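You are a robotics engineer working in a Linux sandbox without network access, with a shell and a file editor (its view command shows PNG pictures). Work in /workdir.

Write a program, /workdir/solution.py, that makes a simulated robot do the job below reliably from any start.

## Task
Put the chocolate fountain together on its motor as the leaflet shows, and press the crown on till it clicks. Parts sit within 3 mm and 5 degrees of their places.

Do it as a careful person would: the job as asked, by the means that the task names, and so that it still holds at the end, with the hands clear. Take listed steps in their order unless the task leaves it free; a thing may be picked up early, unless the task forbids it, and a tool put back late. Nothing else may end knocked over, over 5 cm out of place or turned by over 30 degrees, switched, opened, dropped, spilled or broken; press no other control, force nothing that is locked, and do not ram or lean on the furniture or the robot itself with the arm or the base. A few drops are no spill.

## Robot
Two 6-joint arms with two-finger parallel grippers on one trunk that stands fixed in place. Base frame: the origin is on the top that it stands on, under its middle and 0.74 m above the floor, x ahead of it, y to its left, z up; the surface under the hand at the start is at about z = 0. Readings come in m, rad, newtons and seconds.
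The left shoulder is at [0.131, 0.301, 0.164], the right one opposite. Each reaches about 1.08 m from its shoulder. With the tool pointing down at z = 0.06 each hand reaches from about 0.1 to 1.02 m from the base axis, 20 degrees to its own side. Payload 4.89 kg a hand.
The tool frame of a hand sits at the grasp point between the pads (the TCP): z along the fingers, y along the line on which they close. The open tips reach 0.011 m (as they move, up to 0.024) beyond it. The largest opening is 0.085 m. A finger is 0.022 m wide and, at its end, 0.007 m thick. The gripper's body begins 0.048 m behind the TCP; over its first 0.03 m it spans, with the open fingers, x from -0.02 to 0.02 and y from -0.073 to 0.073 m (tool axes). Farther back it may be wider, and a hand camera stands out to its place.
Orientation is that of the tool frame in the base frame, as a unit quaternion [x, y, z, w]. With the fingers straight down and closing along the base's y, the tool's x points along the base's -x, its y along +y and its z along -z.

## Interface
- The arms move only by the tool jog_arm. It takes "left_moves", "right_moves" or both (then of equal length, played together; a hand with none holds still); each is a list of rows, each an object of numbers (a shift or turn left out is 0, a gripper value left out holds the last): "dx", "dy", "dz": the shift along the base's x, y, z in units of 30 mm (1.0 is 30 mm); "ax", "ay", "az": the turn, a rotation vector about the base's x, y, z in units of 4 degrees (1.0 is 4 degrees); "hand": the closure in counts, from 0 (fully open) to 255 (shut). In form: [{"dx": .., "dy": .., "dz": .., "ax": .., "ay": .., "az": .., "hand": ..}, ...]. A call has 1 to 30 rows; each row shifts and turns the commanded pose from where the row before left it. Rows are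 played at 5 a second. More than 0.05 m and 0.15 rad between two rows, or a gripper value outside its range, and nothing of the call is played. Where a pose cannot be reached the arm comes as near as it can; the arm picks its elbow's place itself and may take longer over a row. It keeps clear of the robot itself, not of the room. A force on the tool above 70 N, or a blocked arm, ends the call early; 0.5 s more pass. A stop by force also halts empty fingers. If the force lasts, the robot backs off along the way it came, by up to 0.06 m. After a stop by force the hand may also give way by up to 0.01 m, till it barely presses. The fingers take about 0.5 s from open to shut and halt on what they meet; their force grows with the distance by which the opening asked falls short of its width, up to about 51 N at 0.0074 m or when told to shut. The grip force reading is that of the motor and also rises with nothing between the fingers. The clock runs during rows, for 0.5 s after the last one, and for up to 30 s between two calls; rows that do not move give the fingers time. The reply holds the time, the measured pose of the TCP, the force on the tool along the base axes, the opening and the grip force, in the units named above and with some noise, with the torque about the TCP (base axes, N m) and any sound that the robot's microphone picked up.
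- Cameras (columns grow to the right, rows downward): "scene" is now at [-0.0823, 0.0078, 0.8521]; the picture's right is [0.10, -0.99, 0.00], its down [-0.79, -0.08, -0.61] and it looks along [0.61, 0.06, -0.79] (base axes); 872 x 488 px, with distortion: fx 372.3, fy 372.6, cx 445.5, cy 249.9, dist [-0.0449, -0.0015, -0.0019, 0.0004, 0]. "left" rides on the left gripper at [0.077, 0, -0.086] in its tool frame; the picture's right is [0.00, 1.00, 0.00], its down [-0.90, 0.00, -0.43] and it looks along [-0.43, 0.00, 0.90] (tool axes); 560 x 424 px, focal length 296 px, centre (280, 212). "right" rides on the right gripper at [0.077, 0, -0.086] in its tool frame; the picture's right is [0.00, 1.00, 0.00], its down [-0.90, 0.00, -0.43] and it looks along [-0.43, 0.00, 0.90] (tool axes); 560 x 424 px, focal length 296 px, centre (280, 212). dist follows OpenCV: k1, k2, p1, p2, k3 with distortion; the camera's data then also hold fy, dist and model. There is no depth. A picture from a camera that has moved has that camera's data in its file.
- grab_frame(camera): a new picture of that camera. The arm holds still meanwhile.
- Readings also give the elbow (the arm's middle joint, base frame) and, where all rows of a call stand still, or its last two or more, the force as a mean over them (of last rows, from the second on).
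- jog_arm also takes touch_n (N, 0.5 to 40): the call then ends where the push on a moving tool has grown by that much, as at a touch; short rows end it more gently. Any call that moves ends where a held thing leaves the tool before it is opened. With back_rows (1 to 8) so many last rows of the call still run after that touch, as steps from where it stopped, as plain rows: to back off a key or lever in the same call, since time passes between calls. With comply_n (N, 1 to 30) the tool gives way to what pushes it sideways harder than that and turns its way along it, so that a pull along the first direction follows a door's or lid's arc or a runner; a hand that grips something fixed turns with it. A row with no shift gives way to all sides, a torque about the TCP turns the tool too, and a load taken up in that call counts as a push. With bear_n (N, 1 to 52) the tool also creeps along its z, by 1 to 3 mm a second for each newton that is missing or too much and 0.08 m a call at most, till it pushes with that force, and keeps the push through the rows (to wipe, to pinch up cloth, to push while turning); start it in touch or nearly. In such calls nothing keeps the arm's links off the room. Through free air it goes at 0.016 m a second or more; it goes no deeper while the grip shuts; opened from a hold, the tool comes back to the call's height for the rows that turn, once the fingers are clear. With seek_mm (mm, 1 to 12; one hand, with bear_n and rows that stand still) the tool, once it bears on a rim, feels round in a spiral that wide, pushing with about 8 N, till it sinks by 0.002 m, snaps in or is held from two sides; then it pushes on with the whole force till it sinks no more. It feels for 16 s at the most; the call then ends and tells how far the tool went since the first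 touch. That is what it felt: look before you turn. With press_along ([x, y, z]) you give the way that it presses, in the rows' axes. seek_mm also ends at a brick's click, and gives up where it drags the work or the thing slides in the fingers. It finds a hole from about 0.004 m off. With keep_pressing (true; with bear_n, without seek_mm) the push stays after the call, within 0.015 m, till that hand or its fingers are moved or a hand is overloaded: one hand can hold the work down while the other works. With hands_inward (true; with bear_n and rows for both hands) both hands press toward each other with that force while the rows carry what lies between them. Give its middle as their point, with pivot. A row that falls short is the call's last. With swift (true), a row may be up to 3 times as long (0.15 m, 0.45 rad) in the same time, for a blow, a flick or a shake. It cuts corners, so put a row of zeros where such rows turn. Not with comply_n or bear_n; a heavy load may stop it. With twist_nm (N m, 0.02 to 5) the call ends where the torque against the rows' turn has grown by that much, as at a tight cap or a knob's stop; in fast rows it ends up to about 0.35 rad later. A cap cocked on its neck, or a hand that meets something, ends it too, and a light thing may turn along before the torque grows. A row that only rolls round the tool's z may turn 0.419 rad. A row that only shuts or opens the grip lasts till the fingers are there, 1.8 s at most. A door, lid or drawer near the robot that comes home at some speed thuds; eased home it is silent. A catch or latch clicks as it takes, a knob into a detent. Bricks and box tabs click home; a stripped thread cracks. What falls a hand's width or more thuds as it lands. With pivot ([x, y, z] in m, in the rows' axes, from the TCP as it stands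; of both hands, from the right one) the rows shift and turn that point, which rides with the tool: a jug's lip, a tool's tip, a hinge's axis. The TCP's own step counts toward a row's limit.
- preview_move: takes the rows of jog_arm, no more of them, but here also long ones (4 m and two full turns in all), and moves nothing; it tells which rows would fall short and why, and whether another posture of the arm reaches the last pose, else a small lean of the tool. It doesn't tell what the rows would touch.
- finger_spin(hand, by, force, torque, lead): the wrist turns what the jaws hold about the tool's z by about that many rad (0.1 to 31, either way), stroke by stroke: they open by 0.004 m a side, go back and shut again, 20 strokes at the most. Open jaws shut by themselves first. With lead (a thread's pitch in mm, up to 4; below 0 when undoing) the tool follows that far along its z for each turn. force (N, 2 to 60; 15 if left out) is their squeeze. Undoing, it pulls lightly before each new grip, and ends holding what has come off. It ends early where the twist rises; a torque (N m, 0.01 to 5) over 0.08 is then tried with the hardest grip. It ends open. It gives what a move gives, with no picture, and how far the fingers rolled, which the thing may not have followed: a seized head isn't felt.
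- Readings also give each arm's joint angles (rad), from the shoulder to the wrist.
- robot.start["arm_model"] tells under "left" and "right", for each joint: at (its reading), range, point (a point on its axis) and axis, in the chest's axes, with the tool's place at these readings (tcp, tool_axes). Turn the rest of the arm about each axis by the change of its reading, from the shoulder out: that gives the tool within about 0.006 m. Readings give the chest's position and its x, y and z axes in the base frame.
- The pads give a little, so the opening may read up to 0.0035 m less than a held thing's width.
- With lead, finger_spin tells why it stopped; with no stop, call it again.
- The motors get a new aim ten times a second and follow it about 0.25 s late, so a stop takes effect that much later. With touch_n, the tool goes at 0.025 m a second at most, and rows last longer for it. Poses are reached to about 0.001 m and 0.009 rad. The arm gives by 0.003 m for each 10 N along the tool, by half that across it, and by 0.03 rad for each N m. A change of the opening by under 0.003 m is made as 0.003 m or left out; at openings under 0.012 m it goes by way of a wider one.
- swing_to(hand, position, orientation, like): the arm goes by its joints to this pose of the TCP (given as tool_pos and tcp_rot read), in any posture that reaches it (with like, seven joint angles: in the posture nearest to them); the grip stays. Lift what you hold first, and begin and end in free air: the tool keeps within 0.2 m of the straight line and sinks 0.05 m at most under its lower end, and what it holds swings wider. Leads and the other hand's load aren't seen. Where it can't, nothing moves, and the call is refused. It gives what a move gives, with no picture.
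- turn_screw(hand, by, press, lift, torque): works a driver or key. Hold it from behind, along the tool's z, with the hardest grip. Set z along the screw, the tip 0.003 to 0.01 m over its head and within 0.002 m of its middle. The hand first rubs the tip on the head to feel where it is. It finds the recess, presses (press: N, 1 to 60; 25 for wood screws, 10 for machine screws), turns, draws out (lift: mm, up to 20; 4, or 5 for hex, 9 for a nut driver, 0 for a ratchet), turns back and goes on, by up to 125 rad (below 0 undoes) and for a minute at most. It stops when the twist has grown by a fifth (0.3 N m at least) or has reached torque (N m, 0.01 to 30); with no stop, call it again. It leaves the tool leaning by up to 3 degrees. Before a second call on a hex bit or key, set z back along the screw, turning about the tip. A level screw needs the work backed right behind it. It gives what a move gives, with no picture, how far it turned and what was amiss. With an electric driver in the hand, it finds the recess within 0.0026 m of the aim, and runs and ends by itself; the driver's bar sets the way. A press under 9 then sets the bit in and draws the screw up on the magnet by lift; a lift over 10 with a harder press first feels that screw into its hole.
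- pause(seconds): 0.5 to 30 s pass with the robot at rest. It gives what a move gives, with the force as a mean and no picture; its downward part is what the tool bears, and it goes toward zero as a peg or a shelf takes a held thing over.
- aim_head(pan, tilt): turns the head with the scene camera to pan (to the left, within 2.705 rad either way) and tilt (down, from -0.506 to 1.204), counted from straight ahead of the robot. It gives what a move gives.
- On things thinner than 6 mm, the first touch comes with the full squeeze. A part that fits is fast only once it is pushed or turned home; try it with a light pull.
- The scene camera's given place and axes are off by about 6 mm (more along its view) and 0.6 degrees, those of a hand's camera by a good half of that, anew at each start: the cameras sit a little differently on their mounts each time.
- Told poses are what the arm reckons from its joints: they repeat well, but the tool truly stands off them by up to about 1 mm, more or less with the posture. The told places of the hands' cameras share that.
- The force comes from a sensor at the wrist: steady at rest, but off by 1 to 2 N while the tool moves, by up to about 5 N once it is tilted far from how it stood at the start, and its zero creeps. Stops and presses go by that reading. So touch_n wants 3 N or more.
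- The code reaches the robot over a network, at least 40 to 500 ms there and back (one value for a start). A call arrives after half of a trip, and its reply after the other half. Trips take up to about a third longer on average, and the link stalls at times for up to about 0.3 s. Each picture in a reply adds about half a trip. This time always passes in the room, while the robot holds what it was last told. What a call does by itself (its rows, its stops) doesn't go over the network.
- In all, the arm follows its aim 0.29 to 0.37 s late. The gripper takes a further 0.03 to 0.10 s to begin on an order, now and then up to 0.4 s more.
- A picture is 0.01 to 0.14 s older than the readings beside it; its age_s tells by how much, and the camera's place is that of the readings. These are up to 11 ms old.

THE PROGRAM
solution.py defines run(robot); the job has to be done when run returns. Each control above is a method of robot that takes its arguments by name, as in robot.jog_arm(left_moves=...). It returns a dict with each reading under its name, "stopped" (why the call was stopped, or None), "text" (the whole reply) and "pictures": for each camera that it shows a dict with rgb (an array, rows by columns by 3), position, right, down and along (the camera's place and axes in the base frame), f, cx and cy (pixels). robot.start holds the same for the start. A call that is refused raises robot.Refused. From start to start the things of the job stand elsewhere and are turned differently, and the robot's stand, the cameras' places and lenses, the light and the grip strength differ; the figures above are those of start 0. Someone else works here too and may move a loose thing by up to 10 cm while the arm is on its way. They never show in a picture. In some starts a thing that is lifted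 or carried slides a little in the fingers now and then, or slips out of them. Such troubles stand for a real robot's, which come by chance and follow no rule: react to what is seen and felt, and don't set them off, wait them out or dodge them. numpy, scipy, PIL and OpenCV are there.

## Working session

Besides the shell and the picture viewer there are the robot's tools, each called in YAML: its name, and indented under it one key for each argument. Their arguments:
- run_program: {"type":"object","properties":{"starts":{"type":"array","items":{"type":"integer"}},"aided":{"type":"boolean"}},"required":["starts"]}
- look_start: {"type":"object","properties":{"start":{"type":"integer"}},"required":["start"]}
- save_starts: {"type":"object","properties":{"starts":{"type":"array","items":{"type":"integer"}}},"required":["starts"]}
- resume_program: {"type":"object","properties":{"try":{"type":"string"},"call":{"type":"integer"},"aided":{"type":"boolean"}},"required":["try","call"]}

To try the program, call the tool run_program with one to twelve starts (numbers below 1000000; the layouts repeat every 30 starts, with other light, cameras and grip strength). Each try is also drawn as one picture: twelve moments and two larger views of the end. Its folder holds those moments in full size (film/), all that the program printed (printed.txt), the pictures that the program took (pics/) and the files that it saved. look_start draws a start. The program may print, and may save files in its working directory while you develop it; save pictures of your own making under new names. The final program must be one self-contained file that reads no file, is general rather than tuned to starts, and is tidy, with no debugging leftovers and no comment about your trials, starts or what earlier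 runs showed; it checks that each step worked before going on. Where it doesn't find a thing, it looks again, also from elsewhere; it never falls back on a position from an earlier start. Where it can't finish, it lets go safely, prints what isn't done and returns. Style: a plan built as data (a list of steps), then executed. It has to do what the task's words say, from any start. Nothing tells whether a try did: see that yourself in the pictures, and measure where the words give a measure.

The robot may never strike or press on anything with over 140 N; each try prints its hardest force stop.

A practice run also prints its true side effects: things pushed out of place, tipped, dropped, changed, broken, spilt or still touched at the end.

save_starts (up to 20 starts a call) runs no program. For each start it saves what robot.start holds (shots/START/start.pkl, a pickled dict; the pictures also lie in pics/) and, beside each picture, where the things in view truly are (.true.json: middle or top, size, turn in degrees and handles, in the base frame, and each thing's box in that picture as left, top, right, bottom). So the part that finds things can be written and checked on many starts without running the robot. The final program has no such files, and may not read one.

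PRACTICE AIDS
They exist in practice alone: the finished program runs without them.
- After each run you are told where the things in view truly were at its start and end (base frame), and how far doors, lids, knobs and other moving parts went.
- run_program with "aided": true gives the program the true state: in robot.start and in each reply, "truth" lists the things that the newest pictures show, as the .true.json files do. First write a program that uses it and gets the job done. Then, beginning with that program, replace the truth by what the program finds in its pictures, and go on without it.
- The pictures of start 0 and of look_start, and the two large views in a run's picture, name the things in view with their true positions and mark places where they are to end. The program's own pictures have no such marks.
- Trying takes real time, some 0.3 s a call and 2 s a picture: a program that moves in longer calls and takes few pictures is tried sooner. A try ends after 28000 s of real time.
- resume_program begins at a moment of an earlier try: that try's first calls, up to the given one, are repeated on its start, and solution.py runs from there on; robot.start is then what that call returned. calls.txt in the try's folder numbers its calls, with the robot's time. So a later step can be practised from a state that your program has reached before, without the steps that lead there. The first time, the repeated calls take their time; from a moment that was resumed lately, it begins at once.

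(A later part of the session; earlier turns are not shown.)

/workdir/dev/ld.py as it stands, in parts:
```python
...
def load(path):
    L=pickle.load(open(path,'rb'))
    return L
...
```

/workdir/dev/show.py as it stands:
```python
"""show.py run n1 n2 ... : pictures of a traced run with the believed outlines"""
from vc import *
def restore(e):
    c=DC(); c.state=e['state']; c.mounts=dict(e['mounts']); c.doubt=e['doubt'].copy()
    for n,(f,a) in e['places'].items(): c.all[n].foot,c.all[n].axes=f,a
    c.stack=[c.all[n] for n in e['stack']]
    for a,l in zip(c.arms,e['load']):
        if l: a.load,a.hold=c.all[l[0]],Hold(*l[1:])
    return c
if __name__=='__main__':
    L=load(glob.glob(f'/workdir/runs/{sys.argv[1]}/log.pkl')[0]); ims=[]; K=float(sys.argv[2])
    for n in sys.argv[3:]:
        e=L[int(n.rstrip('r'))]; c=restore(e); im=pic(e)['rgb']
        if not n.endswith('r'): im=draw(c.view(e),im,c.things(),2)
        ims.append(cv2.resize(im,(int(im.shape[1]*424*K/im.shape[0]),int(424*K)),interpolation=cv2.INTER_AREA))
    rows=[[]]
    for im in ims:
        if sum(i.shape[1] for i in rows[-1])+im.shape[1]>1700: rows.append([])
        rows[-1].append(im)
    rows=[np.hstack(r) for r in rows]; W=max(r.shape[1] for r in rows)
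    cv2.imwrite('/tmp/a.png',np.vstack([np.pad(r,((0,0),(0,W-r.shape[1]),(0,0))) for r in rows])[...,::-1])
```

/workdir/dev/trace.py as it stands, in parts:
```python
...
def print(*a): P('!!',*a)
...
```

run_program:
  starts: [1020,1021,1022,1023,1024,1025,1026,1027,1028,1029,1030,1031]

```text
start 1020: the program ran to its end; ended at 536 s after 294 calls; force stops 0; side effects: none; picture: runs/023_start1020/film.png
truly, at the start (base frame, m): fountain motor middle [0.5, 0.07, 0.042], turned 90.0 degrees; fountain basin middle [0.486, -0.18, 0.028], turned 90.0 degrees; fountain tower middle [0.659, 0.033, 0.083], turned 93.0 degrees; fountain auger middle [0.626, -0.29, 0.097], turned 90.0 degrees; large fountain tier middle [0.511, 0.43, 0.026], turned 73.0 degrees; medium fountain tier middle [0.649, 0.21, 0.026], turned 168.0 degrees; small fountain tier middle [0.402, 0.212, 0.026], turned 66.0 degrees; fountain crown middle [0.687, 0.423, 0.022], turned -119.0 degrees; grey prep board middle [0.54, 0.07, 0.004], turned 90.0 degrees; auger stand middle [0.626, -0.29, 0.026], turned 90.0 degrees; fountain leaflet middle [0.229, -0.094, 0.133], turned 90.0 degrees
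truly, at the end (base frame, m): fountain motor middle [0.5, 0.07, 0.042], turned 90.0 degrees; fountain basin middle [0.501, 0.07, 0.084], turned 110.0 degrees; fountain tower middle [0.501, 0.07, 0.153], turned 93.0 degrees; fountain auger middle [0.502, 0.071, 0.163], turned 137.0 degrees; large fountain tier middle [0.502, 0.071, 0.133], turned 31.0 degrees; medium fountain tier middle [0.501, 0.07, 0.163], turned 157.0 degrees; small fountain tier middle [0.502, 0.07, 0.191], turned 45.0 degrees; fountain crown middle [0.501, 0.07, 0.23], turned -159.0 degrees; fountain leaflet middle [0.229, -0.094, 0.133], turned 90.0 degrees; auger stand middle [0.626, -0.29, 0.026], turned 90.0 degrees
Trouble in the step 'put the auger on the tower': the auger slipped out of the fingers
Trouble in the step 'put the large tier on the tower': the large tier slipped out of the fingers
The fountain is together and its crown has clicked.

start 1021: the program ran to its end; ended at 782 s after 375 calls; force stops 0; side effects: none; picture: runs/023_start1021/film.png
truly, at the start (base frame, m): fountain motor middle [0.493, -0.041, 0.042], turned 91.0 degrees; fountain basin middle [0.481, -0.291, 0.028], turned 91.0 degrees; fountain tower middle [0.651, -0.214, 0.083], turned 117.0 degrees; fountain auger middle [0.622, -0.4, 0.097], turned 91.0 degrees; large fountain tier middle [0.49, 0.361, 0.026], turned -82.0 degrees; medium fountain tier middle [0.662, -0.002, 0.026], turned -57.0 degrees; small fountain tier middle [0.42, 0.097, 0.026], turned -137.0 degrees; fountain crown middle [0.695, 0.199, 0.022], turned -83.0 degrees; grey prep board middle [0.533, -0.041, 0.004], turned 91.0 degrees; auger stand middle [0.622, -0.4, 0.026], turned 91.0 degrees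; fountain leaflet middle [0.213, -0.161, 0.133], turned 92.0 degrees
truly, at the end (base frame, m): fountain motor middle [0.493, -0.041, 0.042], turned 91.0 degrees; fountain basin middle [0.494, -0.041, 0.084], turned 124.0 degrees; fountain tower middle [0.494, -0.041, 0.153], turned 142.0 degrees; fountain auger middle [0.495, -0.041, 0.163], turned 123.0 degrees; large fountain tier middle [0.495, -0.041, 0.133], turned -132.0 degrees; medium fountain tier middle [0.494, -0.041, 0.163], turned -66.0 degrees; small fountain tier middle [0.494, -0.041, 0.191], turned -157.0 degrees; fountain crown middle [0.494, -0.041, 0.23], turned -122.0 degrees; fountain leaflet middle [0.213, -0.161, 0.133], turned 92.0 degrees
Trouble in the step 'put the tower on the basin': the tower slipped out of the fingers
Trouble in the step 'put the tower on the basin': the tower is not where it was
The crown does not go down to its seat as it is held; it is set aside and taken anew.
The fountain is together and its crown has clicked.

start 1022: the program ran to its end; ended at 446 s after 255 calls; force stops 0; side effects: none; picture: runs/023_start1022/film.png
truly, at the start (base frame, m): fountain motor middle [0.543, 0.039, 0.042], turned 14.0 degrees; fountain basin middle [0.472, -0.215, 0.028], turned 89.0 degrees; fountain tower middle [0.674, -0.077, 0.083], turned -79.0 degrees; fountain auger middle [0.61, -0.328, 0.097], turned 89.0 degrees; large fountain tier middle [0.478, 0.401, 0.026], turned -136.0 degrees; medium fountain tier middle [0.656, 0.253, 0.026], turned 162.0 degrees; small fountain tier middle [0.376, 0.241, 0.026], turned -81.0 degrees; fountain crown middle [0.701, 0.389, 0.022], turned 134.0 degrees; grey prep board middle [0.532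, 0.034, 0.004], turned 89.0 degrees; auger stand middle [0.61, -0.328, 0.026], turned 89.0 degrees; fountain leaflet middle [0.219, -0.095, 0.133], turned 89.0 degrees
truly, at the end (base frame, m): fountain motor middle [0.544, 0.039, 0.042], turned 14.0 degrees; fountain basin middle [0.544, 0.039, 0.084], turned 109.0 degrees; fountain tower middle [0.544, 0.039, 0.153], turned -69.0 degrees; fountain auger middle [0.545, 0.039, 0.163], turned 125.0 degrees; large fountain tier middle [0.544, 0.039, 0.133], turned 174.0 degrees; medium fountain tier middle [0.544, 0.038, 0.163], turned 162.0 degrees; small fountain tier middle [0.544, 0.039, 0.191], turned -109.0 degrees; fountain crown middle [0.544, 0.039, 0.23], turned 104.0 degrees; fountain leaflet middle [0.219, -0.095, 0.133], turned 89.0 degrees
The fountain is together and its crown has clicked.

start 1023: the program ran to its end; ended at 452 s after 240 calls; force stops 0; side effects: none; picture: runs/023_start1023/film.png
truly, at the start (base frame, m): fountain motor middle [0.477, -0.022, 0.042], turned 147.0 degrees; fountain basin middle [0.47, -0.241, 0.028], turned -4.0 degrees; fountain tower middle [0.635, 0.05, 0.083], turned 147.0 degrees; fountain auger middle [0.625, -0.36, 0.097], turned 90.0 degrees; large fountain tier middle [0.617, 0.421, 0.026], turned -179.0 degrees; medium fountain tier middle [0.659, 0.187, 0.026], turned -154.0 degrees; small fountain tier middle [0.458, 0.254, 0.026], turned 118.0 degrees; fountain crown middle [0.475, 0.372, 0.022], turned 150.0 degrees; grey prep board middle [0.54, 0.0, 0.004], turned 90.0 degrees; auger stand middle [0.625, -0.36, 0.026], turned 90.0 degrees; fountain leaflet middle [0.242, -0.27, 0.133], turned 90.0 degrees
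truly, at the end (base frame, m): fountain motor middle [0.477, -0.022, 0.042], turned 147.0 degrees; fountain basin middle [0.477, -0.022, 0.084], turned 6.0 degrees; fountain tower middle [0.477, -0.022, 0.153], turned 137.0 degrees; fountain auger middle [0.477, -0.022, 0.163], turned 101.0 degrees; large fountain tier middle [0.477, -0.022, 0.133], turned 131.0 degrees; medium fountain tier middle [0.476, -0.022, 0.163], turned -175.0 degrees; small fountain tier middle [0.477, -0.022, 0.191], turned 128.0 degrees; fountain crown middle [0.477, -0.022, 0.23], turned 101.0 degrees
The fountain is together and its crown has clicked.

start 1024: the program ran to its end; ended at 555 s after 225 calls; force stops 0; side effects: none; picture: runs/023_start1024/film.png
truly, at the start (base frame, m): fountain motor middle [0.575, 0.028, 0.042], turned 86.0 degrees; fountain basin middle [0.481, -0.21, 0.028], turned 89.0 degrees; fountain tower middle [0.701, 0.077, 0.083], turned -51.0 degrees; fountain auger middle [0.62, -0.321, 0.097], turned 89.0 degrees; large fountain tier middle [0.483, 0.37, 0.026], turned 89.0 degrees; medium fountain tier middle [0.643, 0.248, 0.026], turned -68.0 degrees; small fountain tier middle [0.421, 0.188, 0.026], turned 114.0 degrees; fountain crown middle [0.584, 0.384, 0.022], turned 3.0 degrees; grey prep board middle [0.539, 0.039, 0.004], turned 89.0 degrees; auger stand middle [0.62, -0.321, 0.026], turned 89.0 degrees; fountain leaflet middle [0.229, -0.117, 0.133], turned 90.0 degrees
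truly, at the end (base frame, m): fountain motor middle [0.575, 0.028, 0.042], turned 86.0 degrees; fountain basin middle [0.575, 0.028, 0.084], turned 109.0 degrees; fountain tower middle [0.576, 0.028, 0.153], turned -61.0 degrees; fountain auger middle [0.577, 0.029, 0.163], turned 122.0 degrees; large fountain tier middle [0.576, 0.028, 0.133], turned 39.0 degrees; medium fountain tier middle [0.571, 0.132, 0.052], turned -61.0 degrees; small fountain tier middle [0.421, 0.188, 0.026], turned 114.0 degrees; fountain crown middle [0.584, 0.384, 0.022], turned 3.0 degrees; auger stand middle [0.62, -0.321, 0.026], turned 89.0 degrees; fountain leaflet middle [0.229, -0.117, 0.133], turned 90.0 degrees
Trouble in the step 'put the medium tier on the tower': the medium tier slipped out of the fingers
Trouble in the step 'put the medium tier on the tower': the medium tier is not where it was
Trouble in the step 'put the medium tier on the tower': the medium tier is not where it was
Trouble in the step 'put the medium tier on the tower': the medium tier cannot be got at
Trouble in the step 'put the medium tier on the tower': the medium tier cannot be got at
Trouble in the step 'put the medium tier on the tower': the medium tier cannot be got at
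Trouble in the step 'put the medium tier on the tower': the medium tier cannot be got at
Trouble in the step 'put the medium tier on the tower': the medium tier cannot be got at
Trouble in the step 'put the medium tier on the tower': the medium tier cannot be got at
Trouble in the step 'put the medium tier on the tower': the medium tier cannot be got at
Not done: put the medium tier on the tower; put the small tier on the tower; put the crown on the tower; press the crown on till it clicks; look the fountain over and take the hands clear

start 1025: the program ran to its end; ended at 415 s after 249 calls; force stops 0; side effects: none; picture: runs/023_start1025/film.png
truly, at the start (base frame, m): fountain motor middle [0.608, -0.003, 0.042], turned 160.0 degrees; fountain basin middle [0.473, -0.199, 0.028], turned 89.0 degrees; fountain tower middle [0.64, -0.138, 0.083], turned -111.0 degrees; fountain auger middle [0.611, -0.312, 0.097], turned 89.0 degrees; large fountain tier middle [0.455, 0.463, 0.026], turned 108.0 degrees; medium fountain tier middle [0.64, 0.23, 0.026], turned -46.0 degrees; small fountain tier middle [0.389, 0.18, 0.026], turned 94.0 degrees; fountain crown middle [0.626, 0.451, 0.022], turned 57.0 degrees; auger stand middle [0.611, -0.312, 0.026], turned 89.0 degrees; grey prep board middle [0.534, 0.049, 0.004], turned 89.0 degrees; fountain leaflet middle [0.21, -0.133, 0.133], turned 95.0 degrees
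truly, at the end (base frame, m): fountain motor middle [0.608, -0.003, 0.042], turned 160.0 degrees; fountain basin middle [0.608, -0.002, 0.084], turned 99.0 degrees; fountain tower middle [0.608, -0.002, 0.153], turned -101.0 degrees; fountain auger middle [0.609, -0.001, 0.163], turned 114.0 degrees; large fountain tier middle [0.608, -0.002, 0.133], turned 47.0 degrees; medium fountain tier middle [0.608, -0.002, 0.163], turned -67.0 degrees; small fountain tier middle [0.608, -0.002, 0.191], turned 75.0 degrees; fountain crown middle [0.608, -0.002, 0.23], turned 17.0 degrees; fountain leaflet middle [0.21, -0.133, 0.133], turned 95.0 degrees
The fountain is together and its crown has clicked.

start 1026: the program ran to its end; ended at 584 s after 308 calls; force stops 0; side effects: none; picture: runs/023_start1026/film.png
truly, at the start (base frame, m): fountain motor middle [0.585, 0.057, 0.042], turned 80.0 degrees; fountain basin middle [0.476, -0.316, 0.028], turned 13.0 degrees; fountain tower middle [0.705, -0.001, 0.083], turned 113.0 degrees; fountain auger middle [0.625, -0.31, 0.097], turned 90.0 degrees; large fountain tier middle [0.447, 0.461, 0.026], turned 81.0 degrees; medium fountain tier middle [0.501, 0.241, 0.026], turned 92.0 degrees; small fountain tier middle [0.379, 0.189, 0.026], turned 22.0 degrees; fountain crown middle [0.588, 0.384, 0.022], turned 75.0 degrees; grey prep board middle [0.54, 0.05, 0.004], turned 90.0 degrees; auger stand middle [0.625, -0.31, 0.026], turned 90.0 degrees; fountain leaflet middle [0.198, -0.032, 0.133], turned 90.0 degrees
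truly, at the end (base frame, m): fountain motor middle [0.585, 0.057, 0.042], turned 80.0 degrees; fountain basin middle [0.585, 0.056, 0.084], turned 42.0 degrees; fountain tower middle [0.585, 0.056, 0.153], turned 113.0 degrees; fountain auger middle [0.586, 0.056, 0.163], turned 119.0 degrees; large fountain tier middle [0.586, 0.056, 0.133], turned 20.0 degrees; medium fountain tier middle [0.585, 0.056, 0.163], turned 62.0 degrees; small fountain tier middle [0.585, 0.056, 0.191], turned 3.0 degrees; fountain crown middle [0.585, 0.056, 0.23], turned 44.0 degrees; auger stand middle [0.625, -0.31, 0.026], turned 90.0 degrees
The fountain is together and its crown has clicked.

start 1027: the program ran to its end; ended at 558 s after 300 calls; force stops 0; side effects: none; picture: runs/023_start1027/film.png
truly, at the start (base frame, m): fountain motor middle [0.526, 0.04, 0.042], turned 105.0 degrees; fountain basin middle [0.475, -0.195, 0.028], turned 90.0 degrees; fountain tower middle [0.657, 0.058, 0.083], turned 5.0 degrees; fountain auger middle [0.615, -0.305, 0.097], turned 90.0 degrees; large fountain tier middle [0.464, 0.462, 0.026], turned 91.0 degrees; medium fountain tier middle [0.616, 0.267, 0.026], turned 148.0 degrees; small fountain tier middle [0.374, 0.328, 0.026], turned -60.0 degrees; fountain crown middle [0.501, 0.214, 0.022], turned -146.0 degrees; grey prep board middle [0.529, 0.055, 0.004], turned 90.0 degrees; auger stand middle [0.615, -0.305, 0.026], turned 90.0 degrees
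truly, at the end (base frame, m): fountain motor middle [0.526, 0.04, 0.042], turned 105.0 degrees; fountain basin middle [0.527, 0.04, 0.084], turned 120.0 degrees; fountain tower middle [0.527, 0.04, 0.153], turned -1.0 degrees; fountain auger middle [0.528, 0.039, 0.163], turned 107.0 degrees; large fountain tier middle [0.527, 0.039, 0.133], turned 33.0 degrees; medium fountain tier middle [0.527, 0.039, 0.163], turned 131.0 degrees; small fountain tier middle [0.527, 0.04, 0.191], turned -110.0 degrees; fountain crown middle [0.527, 0.04, 0.23], turned -166.0 degrees
Trouble in the step 'put the basin on the motor': the basin slipped out of the fingers
Trouble in the step 'put the basin on the motor': the basin is not where it was
The fountain is together and its crown has clicked.

start 1028: the program ran to its end; ended at 434 s after 271 calls; force stops 0; side effects: none; picture: runs/023_start1028/film.png
truly, at the start (base frame, m): fountain motor middle [0.491, -0.019, 0.042], turned 98.0 degrees; fountain basin middle [0.48, -0.218, 0.028], turned 89.0 degrees; fountain tower middle [0.693, -0.15, 0.083], turned -20.0 degrees; fountain auger middle [0.619, -0.33, 0.097], turned 89.0 degrees; large fountain tier middle [0.481, 0.362, 0.026], turned 89.0 degrees; medium fountain tier middle [0.675, 0.349, 0.026], turned -10.0 degrees; small fountain tier middle [0.417, 0.136, 0.026], turned 43.0 degrees; fountain crown middle [0.67, 0.098, 0.022], turned -52.0 degrees; auger stand middle [0.619, -0.33, 0.026], turned 89.0 degrees; grey prep board middle [0.538, 0.031, 0.004], turned 89.0 degrees
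truly, at the end (base frame, m): fountain motor middle [0.491, -0.019, 0.042], turned 98.0 degrees; fountain basin middle [0.492, -0.02, 0.084], turned 118.0 degrees; fountain tower middle [0.493, -0.02, 0.153], turned -20.0 degrees; fountain auger middle [0.494, -0.02, 0.163], turned 102.0 degrees; large fountain tier middle [0.493, -0.02, 0.133], turned 13.0 degrees; medium fountain tier middle [0.493, -0.02, 0.163], turned -45.0 degrees; small fountain tier middle [0.493, -0.02, 0.191], turned 29.0 degrees; fountain crown middle [0.493, -0.02, 0.23], turned -72.0 degrees; fountain leaflet middle [0.214, -0.05, 0.133], turned 85.0 degrees
Trouble in the step 'put the basin on the motor': the basin is not where it was
The fountain is together and its crown has clicked.

start 1029: the program ran to its end; ended at 547 s after 252 calls; force stops 0; side effects: none; picture: runs/023_start1029/film.png
truly, at the start (base frame, m): fountain motor middle [0.475, -0.01, 0.042], turned -16.0 degrees; fountain basin middle [0.484, -0.209, 0.028], turned 90.0 degrees; fountain tower middle [0.529, -0.356, 0.083], turned 23.0 degrees; fountain auger middle [0.625, -0.31, 0.097], turned 90.0 degrees; large fountain tier middle [0.511, 0.41, 0.026], turned 90.0 degrees; medium fountain tier middle [0.574, 0.21, 0.026], turned -177.0 degrees; small fountain tier middle [0.419, 0.23, 0.026], turned 81.0 degrees; fountain crown middle [0.648, 0.399, 0.022], turned -178.0 degrees; auger stand middle [0.625, -0.31, 0.026], turned 90.0 degrees; grey prep board middle [0.54, 0.05, 0.004], turned 90.0 degrees; fountain leaflet middle [0.223, -0.014, 0.133], turned 99.0 degrees
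truly, at the end (base frame, m): fountain motor middle [0.475, -0.01, 0.042], turned -16.0 degrees; fountain basin middle [0.475, -0.011, 0.084], turned 110.0 degrees; fountain tower middle [0.475, -0.01, 0.153], turned 63.0 degrees; fountain auger middle [0.476, -0.009, 0.163], turned 128.0 degrees; large fountain tier middle [0.475, -0.01, 0.133], turned 30.0 degrees; medium fountain tier middle [0.476, -0.01, 0.163], turned 164.0 degrees; small fountain tier middle [0.476, -0.01, 0.191], turned 51.0 degrees; fountain crown middle [0.475, -0.01, 0.23], turned 142.0 degrees
The fountain is together and its crown has clicked.

start 1030: the program ran to its end; ended at 557 s after 304 calls; force stops 0; side effects: none; picture: runs/023_start1030/film.png
truly, at the start (base frame, m): fountain motor middle [0.489, 0.039, 0.042], turned 89.0 degrees; fountain basin middle [0.47, -0.158, 0.028], turned 180.0 degrees; fountain tower middle [0.635, -0.052, 0.083], turned 120.0 degrees; fountain auger middle [0.609, -0.323, 0.097], turned 89.0 degrees; large fountain tier middle [0.477, 0.408, 0.026], turned -92.0 degrees; medium fountain tier middle [0.595, 0.194, 0.026], turned -160.0 degrees; small fountain tier middle [0.414, 0.211, 0.026], turned -112.0 degrees; fountain crown middle [0.64, 0.332, 0.022], turned 165.0 degrees; grey prep board middle [0.529, 0.039, 0.004], turned 89.0 degrees; auger stand middle [0.609, -0.323, 0.026], turned 89.0 degrees; fountain leaflet middle [0.205, -0.084, 0.133], turned 87.0 degrees
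truly, at the end (base frame, m): fountain motor middle [0.489, 0.039, 0.042], turned 89.0 degrees; fountain basin middle [0.49, 0.04, 0.084], turned -159.0 degrees; fountain tower middle [0.49, 0.039, 0.153], turned 129.0 degrees; fountain auger middle [0.491, 0.039, 0.163], turned 102.0 degrees; large fountain tier middle [0.49, 0.038, 0.133], turned -146.0 degrees; medium fountain tier middle [0.49, 0.039, 0.163], turned 180.0 degrees; small fountain tier middle [0.49, 0.039, 0.191], turned -113.0 degrees; fountain crown middle [0.49, 0.039, 0.23], turned 135.0 degrees
Trouble in the step 'put the basin on the motor': the basin slipped out of the fingers
Trouble in the step 'put the small tier on the tower': the small tier slipped out of the fingers
The fountain is together and its crown has clicked.

start 1031: the program ran to its end; ended at 280 s after 105 calls; force stops 0; side effects: choc tower on the floor; picture: runs/023_start1031/film.png
truly, at the start (base frame, m): fountain motor middle [0.48, 0.026, 0.042], turned -59.0 degrees; fountain basin middle [0.473, -0.194, 0.028], turned 91.0 degrees; fountain tower middle [0.683, -0.203, 0.083], turned -13.0 degrees; fountain auger middle [0.615, -0.301, 0.097], turned 91.0 degrees; large fountain tier middle [0.537, 0.483, 0.026], turned 172.0 degrees; medium fountain tier middle [0.628, 0.321, 0.026], turned 163.0 degrees; small fountain tier middle [0.363, 0.34, 0.026], turned -143.0 degrees; fountain crown middle [0.655, 0.119, 0.022], turned -70.0 degrees; fountain leaflet middle [0.209, -0.081, 0.133], turned 96.0 degrees; grey prep board middle [0.523, 0.057, 0.004], turned 91.0 degrees; auger stand middle [0.615, -0.301, 0.026], turned 91.0 degrees
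truly, at the end (base frame, m): fountain motor middle [0.48, 0.026, 0.042], turned -59.0 degrees; fountain basin middle [0.48, 0.026, 0.084], turned 111.0 degrees; fountain auger middle [0.615, -0.301, 0.097], turned 91.0 degrees; large fountain tier middle [0.537, 0.483, 0.026], turned 172.0 degrees; medium fountain tier middle [0.628, 0.321, 0.026], turned 163.0 degrees; small fountain tier middle [0.363, 0.34, 0.026], turned -143.0 degrees; fountain crown middle [0.655, 0.119, 0.022], turned -70.0 degrees; fountain leaflet middle [0.209, -0.081, 0.133], turned 96.0 degrees
Trouble in the step 'put the tower on the basin': the tower slipped out of the fingers
Trouble in the step 'put the tower on the basin': the tower cannot be got at
Trouble in the step 'put the tower on the basin': the tower cannot be got at
Trouble in the step 'put the tower on the basin': the tower cannot be got at
Trouble in the step 'put the tower on the basin': the tower cannot be got at
Trouble in the step 'put the tower on the basin': the tower cannot be got at
Trouble in the step 'put the tower on the basin': the tower cannot be got at
Trouble in the step 'put the tower on the basin': the tower cannot be got at
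Trouble in the step 'put the tower on the basin': the tower cannot be got at
Trouble in the step 'put the tower on the basin': the tower cannot be got at
Not done: put the tower on the basin; put the auger on the tower; put the large tier on the tower; put the medium tier on the tower; put the small tier on the tower; put the crown on the tower; press the crown on till it clicks; look the fountain over and take the hands clear
```

View /workdir/runs/023_start1024/film.png

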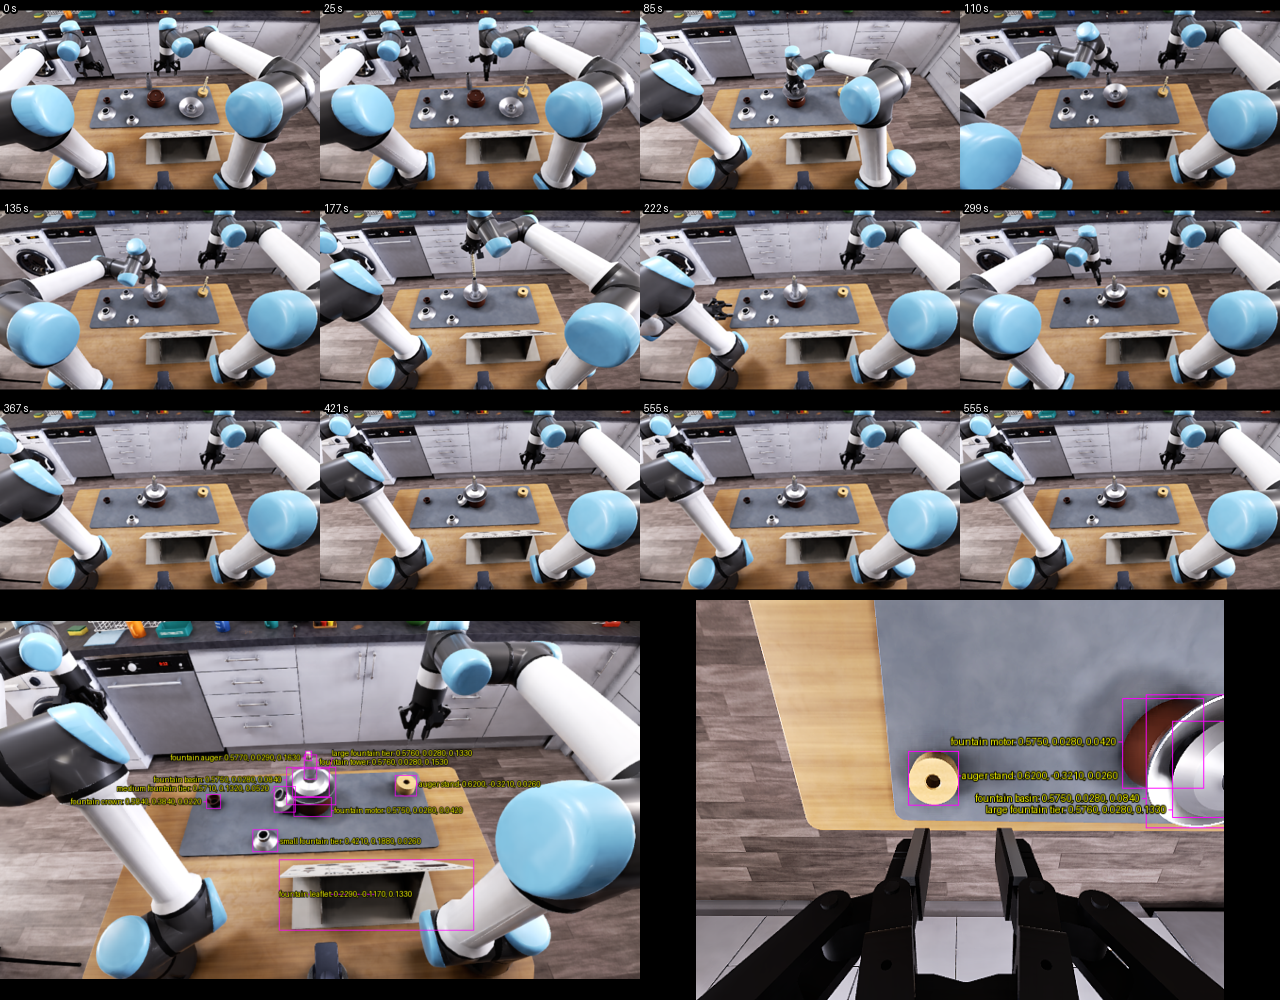

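View /workdir/runs/023_start1031/film.png

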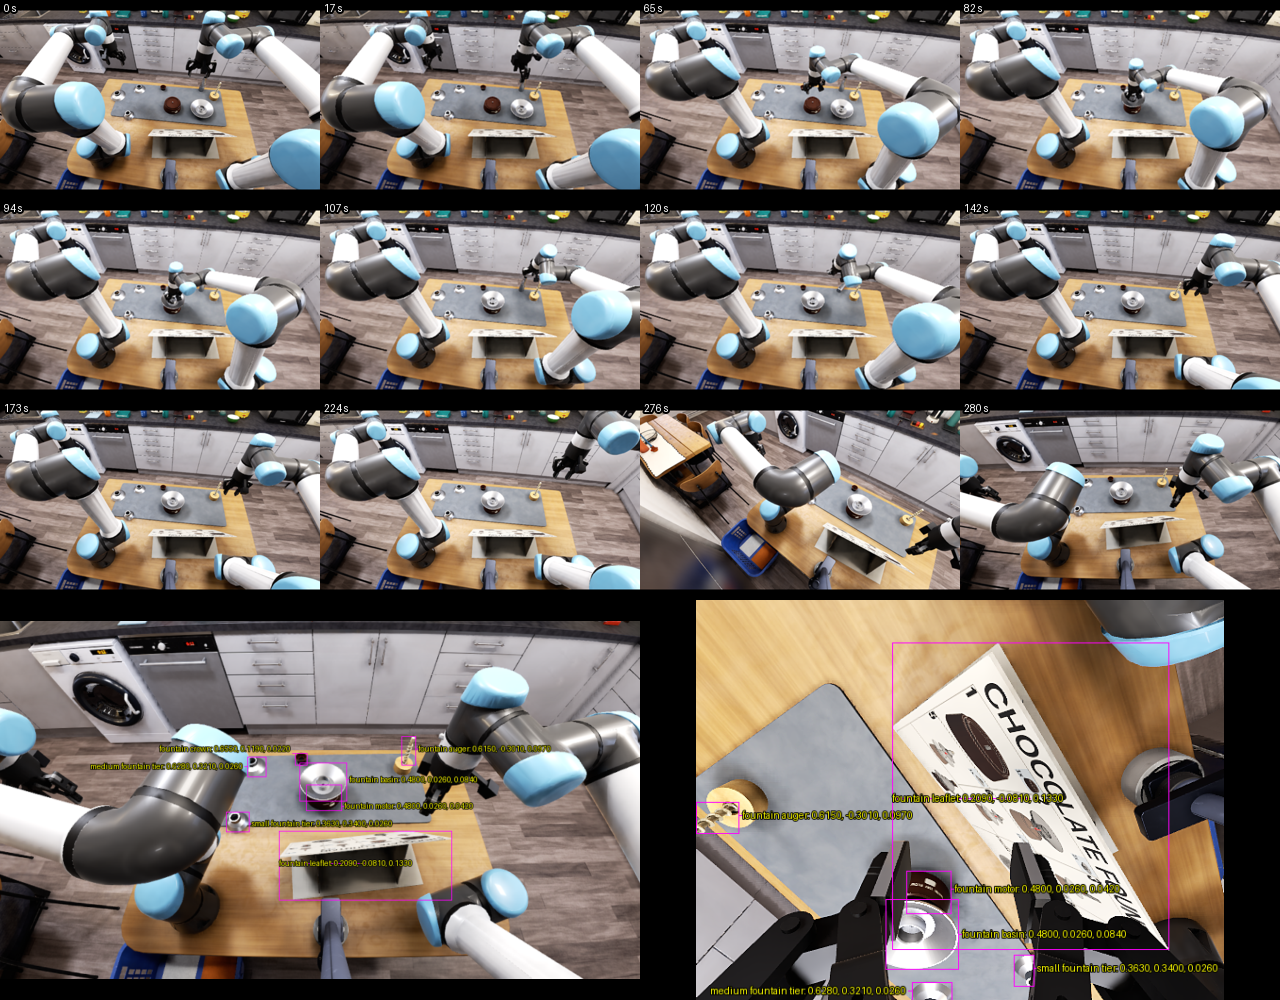

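```bash
cd /workdir; ls runs/023_start1031 runs/023_start1031/pics | head -80; tail -50 runs/023_start1031/calls.txt | cut -c1-200; cat dev/slips.py; cat dev/trace.py
```

```text
runs/023_start1031:
calls.txt
film
film.png
pics
printed.txt
solution.py

runs/023_start1031/pics:
000_left.json
000_left.png
000_right.json
000_right.png
000_scene.json
000_scene.png
001_left.json
001_left.png
002_right.json
002_right.png
003_scene.json
003_scene.png
005_left.json
005_left.png
009_left.json
009_left.png
012_right.json
012_right.png
016_right.json
016_right.png
022_right.json
022_right.png
024_right.json
024_right.png
027_right.json
027_right.png
029_right.json
029_right.png
036_right.json
036_right.png
037_scene.json
037_scene.png
045_right.json
045_right.png
054_right.json
054_right.png
055_scene.json
055_scene.png
058_right.json
058_right.png
061_right.json
061_right.png
063_right.json
063_right.png
065_right.json
065_right.png
075_right.json
075_right.png
078_right.json
078_right.png
082_right.json
082_right.png
084_scene.json
084_scene.png
087_right.json
087_right.png
089_right.json
089_right.png
093_right.json
093_right.png
095_scene.json
095_scene.png
098_right.json
098_right.png
101_right.json
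101_right.png
104_right.json
104_right.png
106_scene.json
106_scene.png
109_left.json
56 116.2 s jog_arm
57 119.8 s jog_arm
58 121.3 s jog_arm
59 123.4 s jog_arm
60 125.3 s jog_arm
61 125.4 s grab_frame
62 129.4 s jog_arm
63 129.5 s grab_frame
64 136.3 s jog_arm
65 137.4 s jog_arm
66 137.5 s grab_frame
67 141.5 s jog_arm
68 141.6 s grab_frame
69 158.2 s jog_arm
70 158.3 s grab_frame
71 162.1 s jog_arm
72 162.2 s grab_frame
73 169.0 s jog_arm
74 170.3 s jog_arm
75 170.4 s grab_frame
76 173.2 s jog_arm
77 173.3 s grab_frame
78 207.2 s jog_arm
79 207.3 s grab_frame
80 214.2 s jog_arm
81 216.2 s jog_arm
82 216.3 s grab_frame
83 221.3 s jog_arm
84 221.4 s grab_frame
85 223.6 s jog_arm
86 223.7 s grab_frame
87 256.2 s jog_arm
88 256.3 s grab_frame
89 258.7 s jog_arm
90 258.8 s grab_frame
91 260.9 s jog_arm
92 261.1 s grab_frame
93 267.0 s jog_arm
94 269.7 s jog_arm
95 269.8 s grab_frame
96 271.6 s jog_arm
97 271.7 s grab_frame
98 274.1 s jog_arm
99 274.2 s grab_frame
100 275.7 s aim_head
101 275.8 s grab_frame
102 277.9 s aim_head
103 278.0 s grab_frame
104 279.6 s aim_head
105 279.7 s grab_frame
from show import *
import re
for d in sorted(sum((glob.glob(f'/workdir/runs/{a}_*') for a in sys.argv[1:]),[])):
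    T=open(d+'/trace.txt').read().splitlines()
    if not any('slipped' in l or 'MOVED' in l for l in T): continue
    L=load(d+'/log.pkl')
    for i,l in enumerate(T):
        if 'MOVED' in l: print(d[-11:],l[:90])
        m=re.search(r'the ([a-z ]+?) slipped',l.split(':')[-1])
        if not m: continue
        t=float(l.split()[0]); name=m[1]; before=[e for e in L if e['state']['time_s']<t-.5][-1]; after=[e for e in L if e['state']['time_s']>t+.5]
        a=after[min(3,len(after)-1)]['T'][TN[name]]; b=before['T'][TN[name]]
        print(d[-11:],name,'t',t,'since last pic',round(t-before['state']['time_s']),[x.split('STOP')[1][11:30] for x in T[i-2:i] if 'STOP' in x],'thud' if any('thud' in x for x in T[i-2:i+2]) else '',b['centre'],'->',a['centre'],'tilt',a['tilt'])


# ======== development trace (never part of the final program) ========
import pickle, time, builtins, traceback
np.set_printoptions(precision=1, suppress=True, linewidth=200)
TN={'motor':'fountain motor','basin':'fountain basin','tower':'fountain tower','auger':'fountain auger','large tier':'large fountain tier','medium tier':'medium fountain tier','small tier':'small fountain tier','crown':'fountain crown','stand':'auger stand','leaflet':'fountain leaflet'}
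DEV=dict(T={},log=[],cell=None,tag='',fits=[])
def P(*a): builtins.print(f"{DEV['cell'].state['time_s']:5.0f}",*a,file=open('trace.txt','a'))
_note,_view,_fit,_run=Cell.note,Cell.view,fit,run
def note(self,rep):
    DEV['cell']=self; r=_note(self,rep)
    if rep.get('heard'): P('  heard',rep['heard'])
    if rep.get('stopped') and 'as was asked' not in rep['stopped']: P('  STOP',rep['stopped'][:100])
    for t in rep.get('truth') or []:
        o=DEV['T'].get(t['name']); DEV['T'][t['name']]=t
        if o and np.linalg.norm(np.array(o['centre'])-t['centre'])>.006 and not any(a.load and TN[a.load.name]==t['name'] for a in self.arms) and DEV.get('last')!=t['name']: P('  MOVED',t['name'],o['centre'],t['centre'],t['tilt'])
    for a in self.arms:
        if a.load: DEV['last']=TN[a.load.name]
    return r
def view(self,camera):
    rep=self.note(self.robot.grab_frame(camera=camera)); p=dict(rep['pictures'][camera]); v=View(self,camera,p); p['rgb']=cv2.imencode('.png',p['rgb'])[1]; v.number=len(DEV['log'])
    DEV['log'].append(dict(tag=DEV['tag'],cam=camera,pic=p,state={k:x for k,x in self.state.items() if k not in('pictures','text','truth')},T=dict(DEV['T']),
        places={t.name:(t.foot,t.axes) for t in self.things()},mounts=dict(self.mounts),doubt=self.doubt.copy(),stack=[t.name for t in self.stack],load=[a.load and (a.load.name,a.hold.foot,a.hold.axes,a.hold.width) for a in self.arms]))
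    return v
def err(t):
    T=DEV['T'].get(TN[t.name])
    if T is None: return '?'
    return f"{(t.point(t.height/2)-T['centre'])*1e3} tilt {np.degrees(np.arccos(np.clip(t.axis[2],-1,1))):.1f}/{T['tilt']}"
def fit(cell,views,things,least,reaches=REACHES):
    before=things[-1].foot; m=_fit(cell,views,things,least,reaches)
    if least<1:
        t=things[min(2,len(things)-1)]
        P(f"  fit v{views[0].number} {t.name}{'+' if len(things)>1 else ''} {m:.2f}/{cell.match(things,views)[1]} err {err(t)}",' '.join(f'{x:.2f}' for x in sorted(DEV['fits'])[::-1][:4])); DEV['fits']=[]
    else: DEV['fits'].append(m)
    return m
def traced(cls):
    f=cls.run
    def g(self,cell):
        DEV['cell']=cell; DEV['tag']=str(self); P('==',self,f'cpu {time.process_time():.0f}'); return f(self,cell)
    cls.run=g
for c_ in (Find,Fit,Press,Leave): traced(c_)
_grasp,_set_down=grasp,set_down
def grasp(arm,hold,part,pose):
    P('  grasp',arm.side,part.name,pose[3:]/DEG,'axis',part.axis*100); return _grasp(arm,hold,part,pose)
def set_down(arm,place):
    P('  set_down',arm.side,place.foot*1e3,'axis',place.axis*100); return _set_down(arm,place)
_slide=Arm.slide
def slide(self,goal,step=0.015,**o):
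    r=_slide(self,goal,step,**o)
    if r:
        st=[s for s in PLAN if isinstance(s,Fit) and self.load and s.name==self.load.name]
        P('  touch',(self.load.foot-st[0].place(self.cell).foot)*1e3 if st else (self.position-goal[:3])*1e3,self.reading('force'))
    return r
Arm.slide=slide
Cell.note,Cell.view=note,view
def print(*a): P('!!',*a)
def run(robot):
    try: _run(robot)
    except Exception: P('!! CRASH',traceback.format_exc())
    finally:
        pickle.dump(DEV['log'],open('log.pkl','wb')); P('END',f'cpu {time.process_time():.0f}',len(DEV['log']),'pictures')
```

```bash
cd /workdir; sed -n 40,66p runs/023_start1031/calls.txt; ls runs/023_start1031/film; python - <<'E'
import json,glob
for f in sorted(glob.glob('runs/023_start1031/pics/0[5-8]*.json')):
    j=json.load(open(f)); print(f[-15:],{k:v for k,v in j.items() if k in('position','along')})
E
python dev/slips.py 012 013 014 015 016 017 019 020 022 2>&1 | grep -v MOVED | cut -c1-220
```

```text
40 97.0 s jog_arm
41 98.3 s jog_arm
42 100.4 s jog_arm
43 100.5 s grab_frame
44 100.7 s grab_frame
45 102.6 s jog_arm
46 104.1 s jog_arm
47 104.2 s grab_frame
48 106.8 s jog_arm
49 106.9 s grab_frame
50 109.8 s jog_arm
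51 109.9 s grab_frame
52 112.3 s jog_arm
53 112.4 s grab_frame
54 113.4 s jog_arm
55 114.9 s jog_arm
56 116.2 s jog_arm
57 119.8 s jog_arm
58 121.3 s jog_arm
59 123.4 s jog_arm
60 125.3 s jog_arm
61 125.4 s grab_frame
62 129.4 s jog_arm
63 129.5 s grab_frame
64 136.3 s jog_arm
65 137.4 s jog_arm
66 137.5 s grab_frame
00_0s.png
01_17s.png
02_65s.png
03_82s.png
04_94s.png
05_107s.png
06_120s.png
07_142s.png
08_173s.png
09_224s.png
10_276s.png
11_280s.png
/054_right.json {'position': [0.4171, -0.0102, 0.2576], 'along': [0.3695, 0.214, -0.9043]}
/055_scene.json {'position': [-0.0838, 0.0098, 0.8505], 'along': [0.587, 0.0752, -0.8061]}
/058_right.json {'position': [0.3734, -0.0639, 0.378], 'along': [0.5922, 0.5007, -0.6314]}
/061_right.json {'position': [0.5415, -0.2265, 0.2727], 'along': [0.7565, 0.1319, -0.6406]}
/063_right.json {'position': [0.561, -0.2236, 0.2312], 'along': [0.7612, 0.1325, -0.6348]}
/065_right.json {'position': [0.5761, -0.2208, 0.1992], 'along': [0.7614, 0.1323, -0.6346]}
/075_right.json {'position': [0.55, -0.1122, 0.3407], 'along': [0.4274, -0.0016, -0.9041]}
/078_right.json {'position': [0.6508, -0.1831, 0.3412], 'along': [-0.1444, 0.4027, -0.9038]}
/082_right.json {'position': [0.6507, -0.0412, 0.3399], 'along': [-0.1429, -0.4081, -0.9017]}
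/084_scene.json {'position': [-0.0838, 0.0098, 0.8505], 'along': [0.587, 0.0752, -0.8061]}
/087_right.json {'position': [0.579, -0.1936, 0.4194], 'along': [0.2113, 0.3764, -0.902]}
/089_right.json {'position': [0.7145, -0.145, 0.4178], 'along': [-0.4051, 0.148, -0.9022]}
Traceback (most recent call last):
  File "/workdir/dev/slips.py", line 4, in <module>
    T=open(d+'/trace.txt').read().splitlines()
      ~~~~^^^^^^^^^^^^^^^^
FileNotFoundError: [Errno 2] No such file or directory: '/workdir/runs/012_start20/trace.txt'
```

```bash
cd /workdir && python - <<'E'
import cv2,numpy as np,glob
fs=['058_right','061_right','063_right','065_right','075_right','078_right']
ims=[cv2.imread(f'runs/023_start1031/pics/{f}.png') for f in fs]
for im,f in zip(ims,fs): cv2.putText(im,f,(5,20),0,0.6,(0,255,255),2)
cv2.imwrite('pics/m1031.png',np.vstack([np.hstack(ims[:3]),np.hstack(ims[3:])]))
E
ls runs/023_start1024/pics | grep png | tail -32 | tr '\n' ' '
```

```text
167_left.png 169_left.png 178_left.png 181_left.png 184_left.png 186_scene.png 188_left.png 192_left.png 194_left.png 196_scene.png 200_left.png 204_left.png 206_left.png 210_left.png 212_scene.png 214_left.png 217_left.png 220_left.png 222_scene.png 225_left.png 228_left.png 230_left.png 232_scene.png 236_left.png 240_left.png 242_left.png 245_left.png 248_scene.png 250_left.png 252_left.png 255_left.png 258_scene.png 
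```

View /workdir/pics/m1031.png

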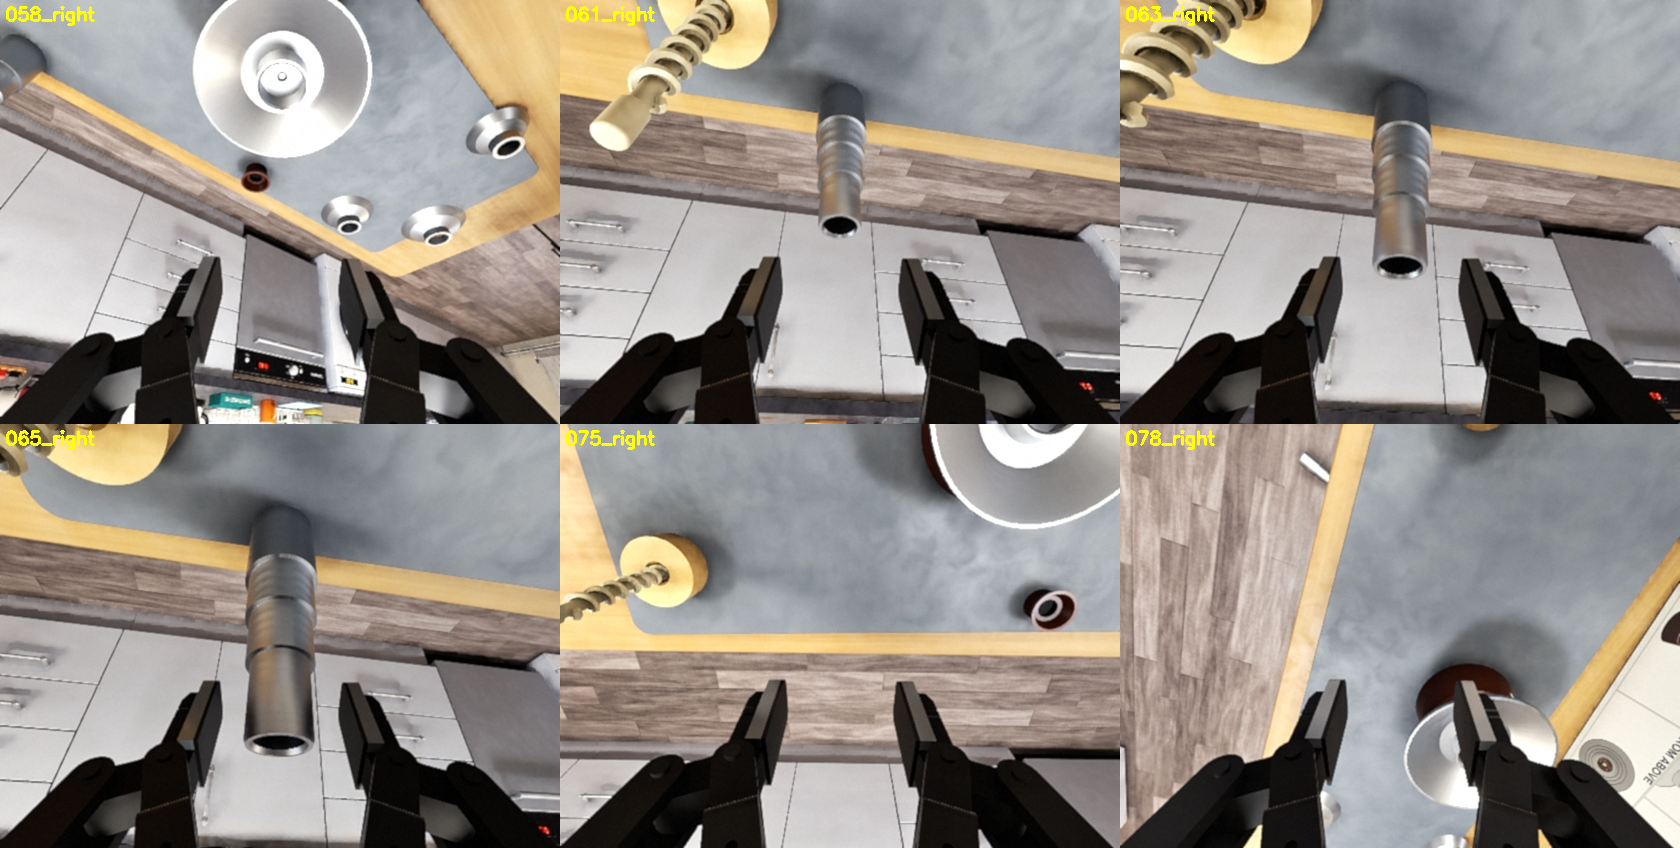

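```bash
cd /workdir && python dev/slips.py 016 017 019 020 022 2>&1 | grep -v MOVED | cut -c1-220; ls runs | sed 's/_.*//' | uniq -c | tr '\n' ' '; python - <<'E'
import cv2,numpy as np,glob
fs=['204_left','206_left','210_left','236_left','242_left','250_left']
ims=[cv2.imread(f'runs/023_start1024/pics/{f}.png') for f in fs]
for im,f in zip(ims,fs): cv2.putText(im,f,(5,20),0,0.6,(0,255,255),2)
cv2.imwrite('pics/m1024.png',np.vstack([np.hstack(ims[:3]),np.hstack(ims[3:])]))
E
```

```text
016_start68 basin t 77.0 since last pic 5 [' row 3 (right hand)']  [0.48, -0.218, 0.028] -> [0.48, -0.218, 0.028] tilt 0
016_start68 tower t 175.0 since last pic 7 [' row 7 (left hand):'] thud [0.693, -0.15, 0.083] -> [1.583, -0.1, -0.72] tilt 95
016_start77 tower t 121.0 since last pic 7 [' row 11 (left hand)'] thud [0.534, -0.346, 0.083] -> [0.541, -0.151, 0.083] tilt 0
016_start81 large tier t 258.0 since last pic 6 [' row 5 (left hand):'] thud [0.442, 0.47, 0.026] -> [0.463, 0.452, 0.026] tilt 0
016_start81 crown t 446.0 since last pic 9 [' row 16 (left hand)'] thud [0.635, 0.425, 0.022] -> [0.572, 0.138, 0.029] tilt 79
016_start82 medium tier t 301.0 since last pic 7 [' row 5 (left hand):']  [0.549, 0.265, 0.026] -> [0.548, 0.265, 0.026] tilt 0
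017_start88 medium tier t 650.0 since last pic 8 [' row 1 (left hand):']  [0.636, 0.287, 0.026] -> [0.636, 0.287, 0.026] tilt 0
017_start88 small tier t 763.0 since last pic 8 [' row 6 (left hand):'] thud [0.425, 0.162, 0.026] -> [0.456, 0.124, 0.026] tilt 0
017_start88 small tier t 817.0 since last pic 5 [' row 3 (left hand):']  [0.456, 0.124, 0.026] -> [0.456, 0.127, 0.026] tilt 0
Traceback (most recent call last):
  File "/workdir/dev/slips.py", line 4, in <module>
    T=open(d+'/trace.txt').read().splitlines()
      ~~~~^^^^^^^^^^^^^^^^
FileNotFoundError: [Errno 2] No such file or directory: '/workdir/runs/019_start88/trace.txt'
      1 002       1 004       1 005       1 006       1 007       1 008       1 009       1 010       6 011       6 012       1 013      10 014       4 015      12 016      10 017       6 018       1 019       1 020       6 021      12 022      12 023 
```

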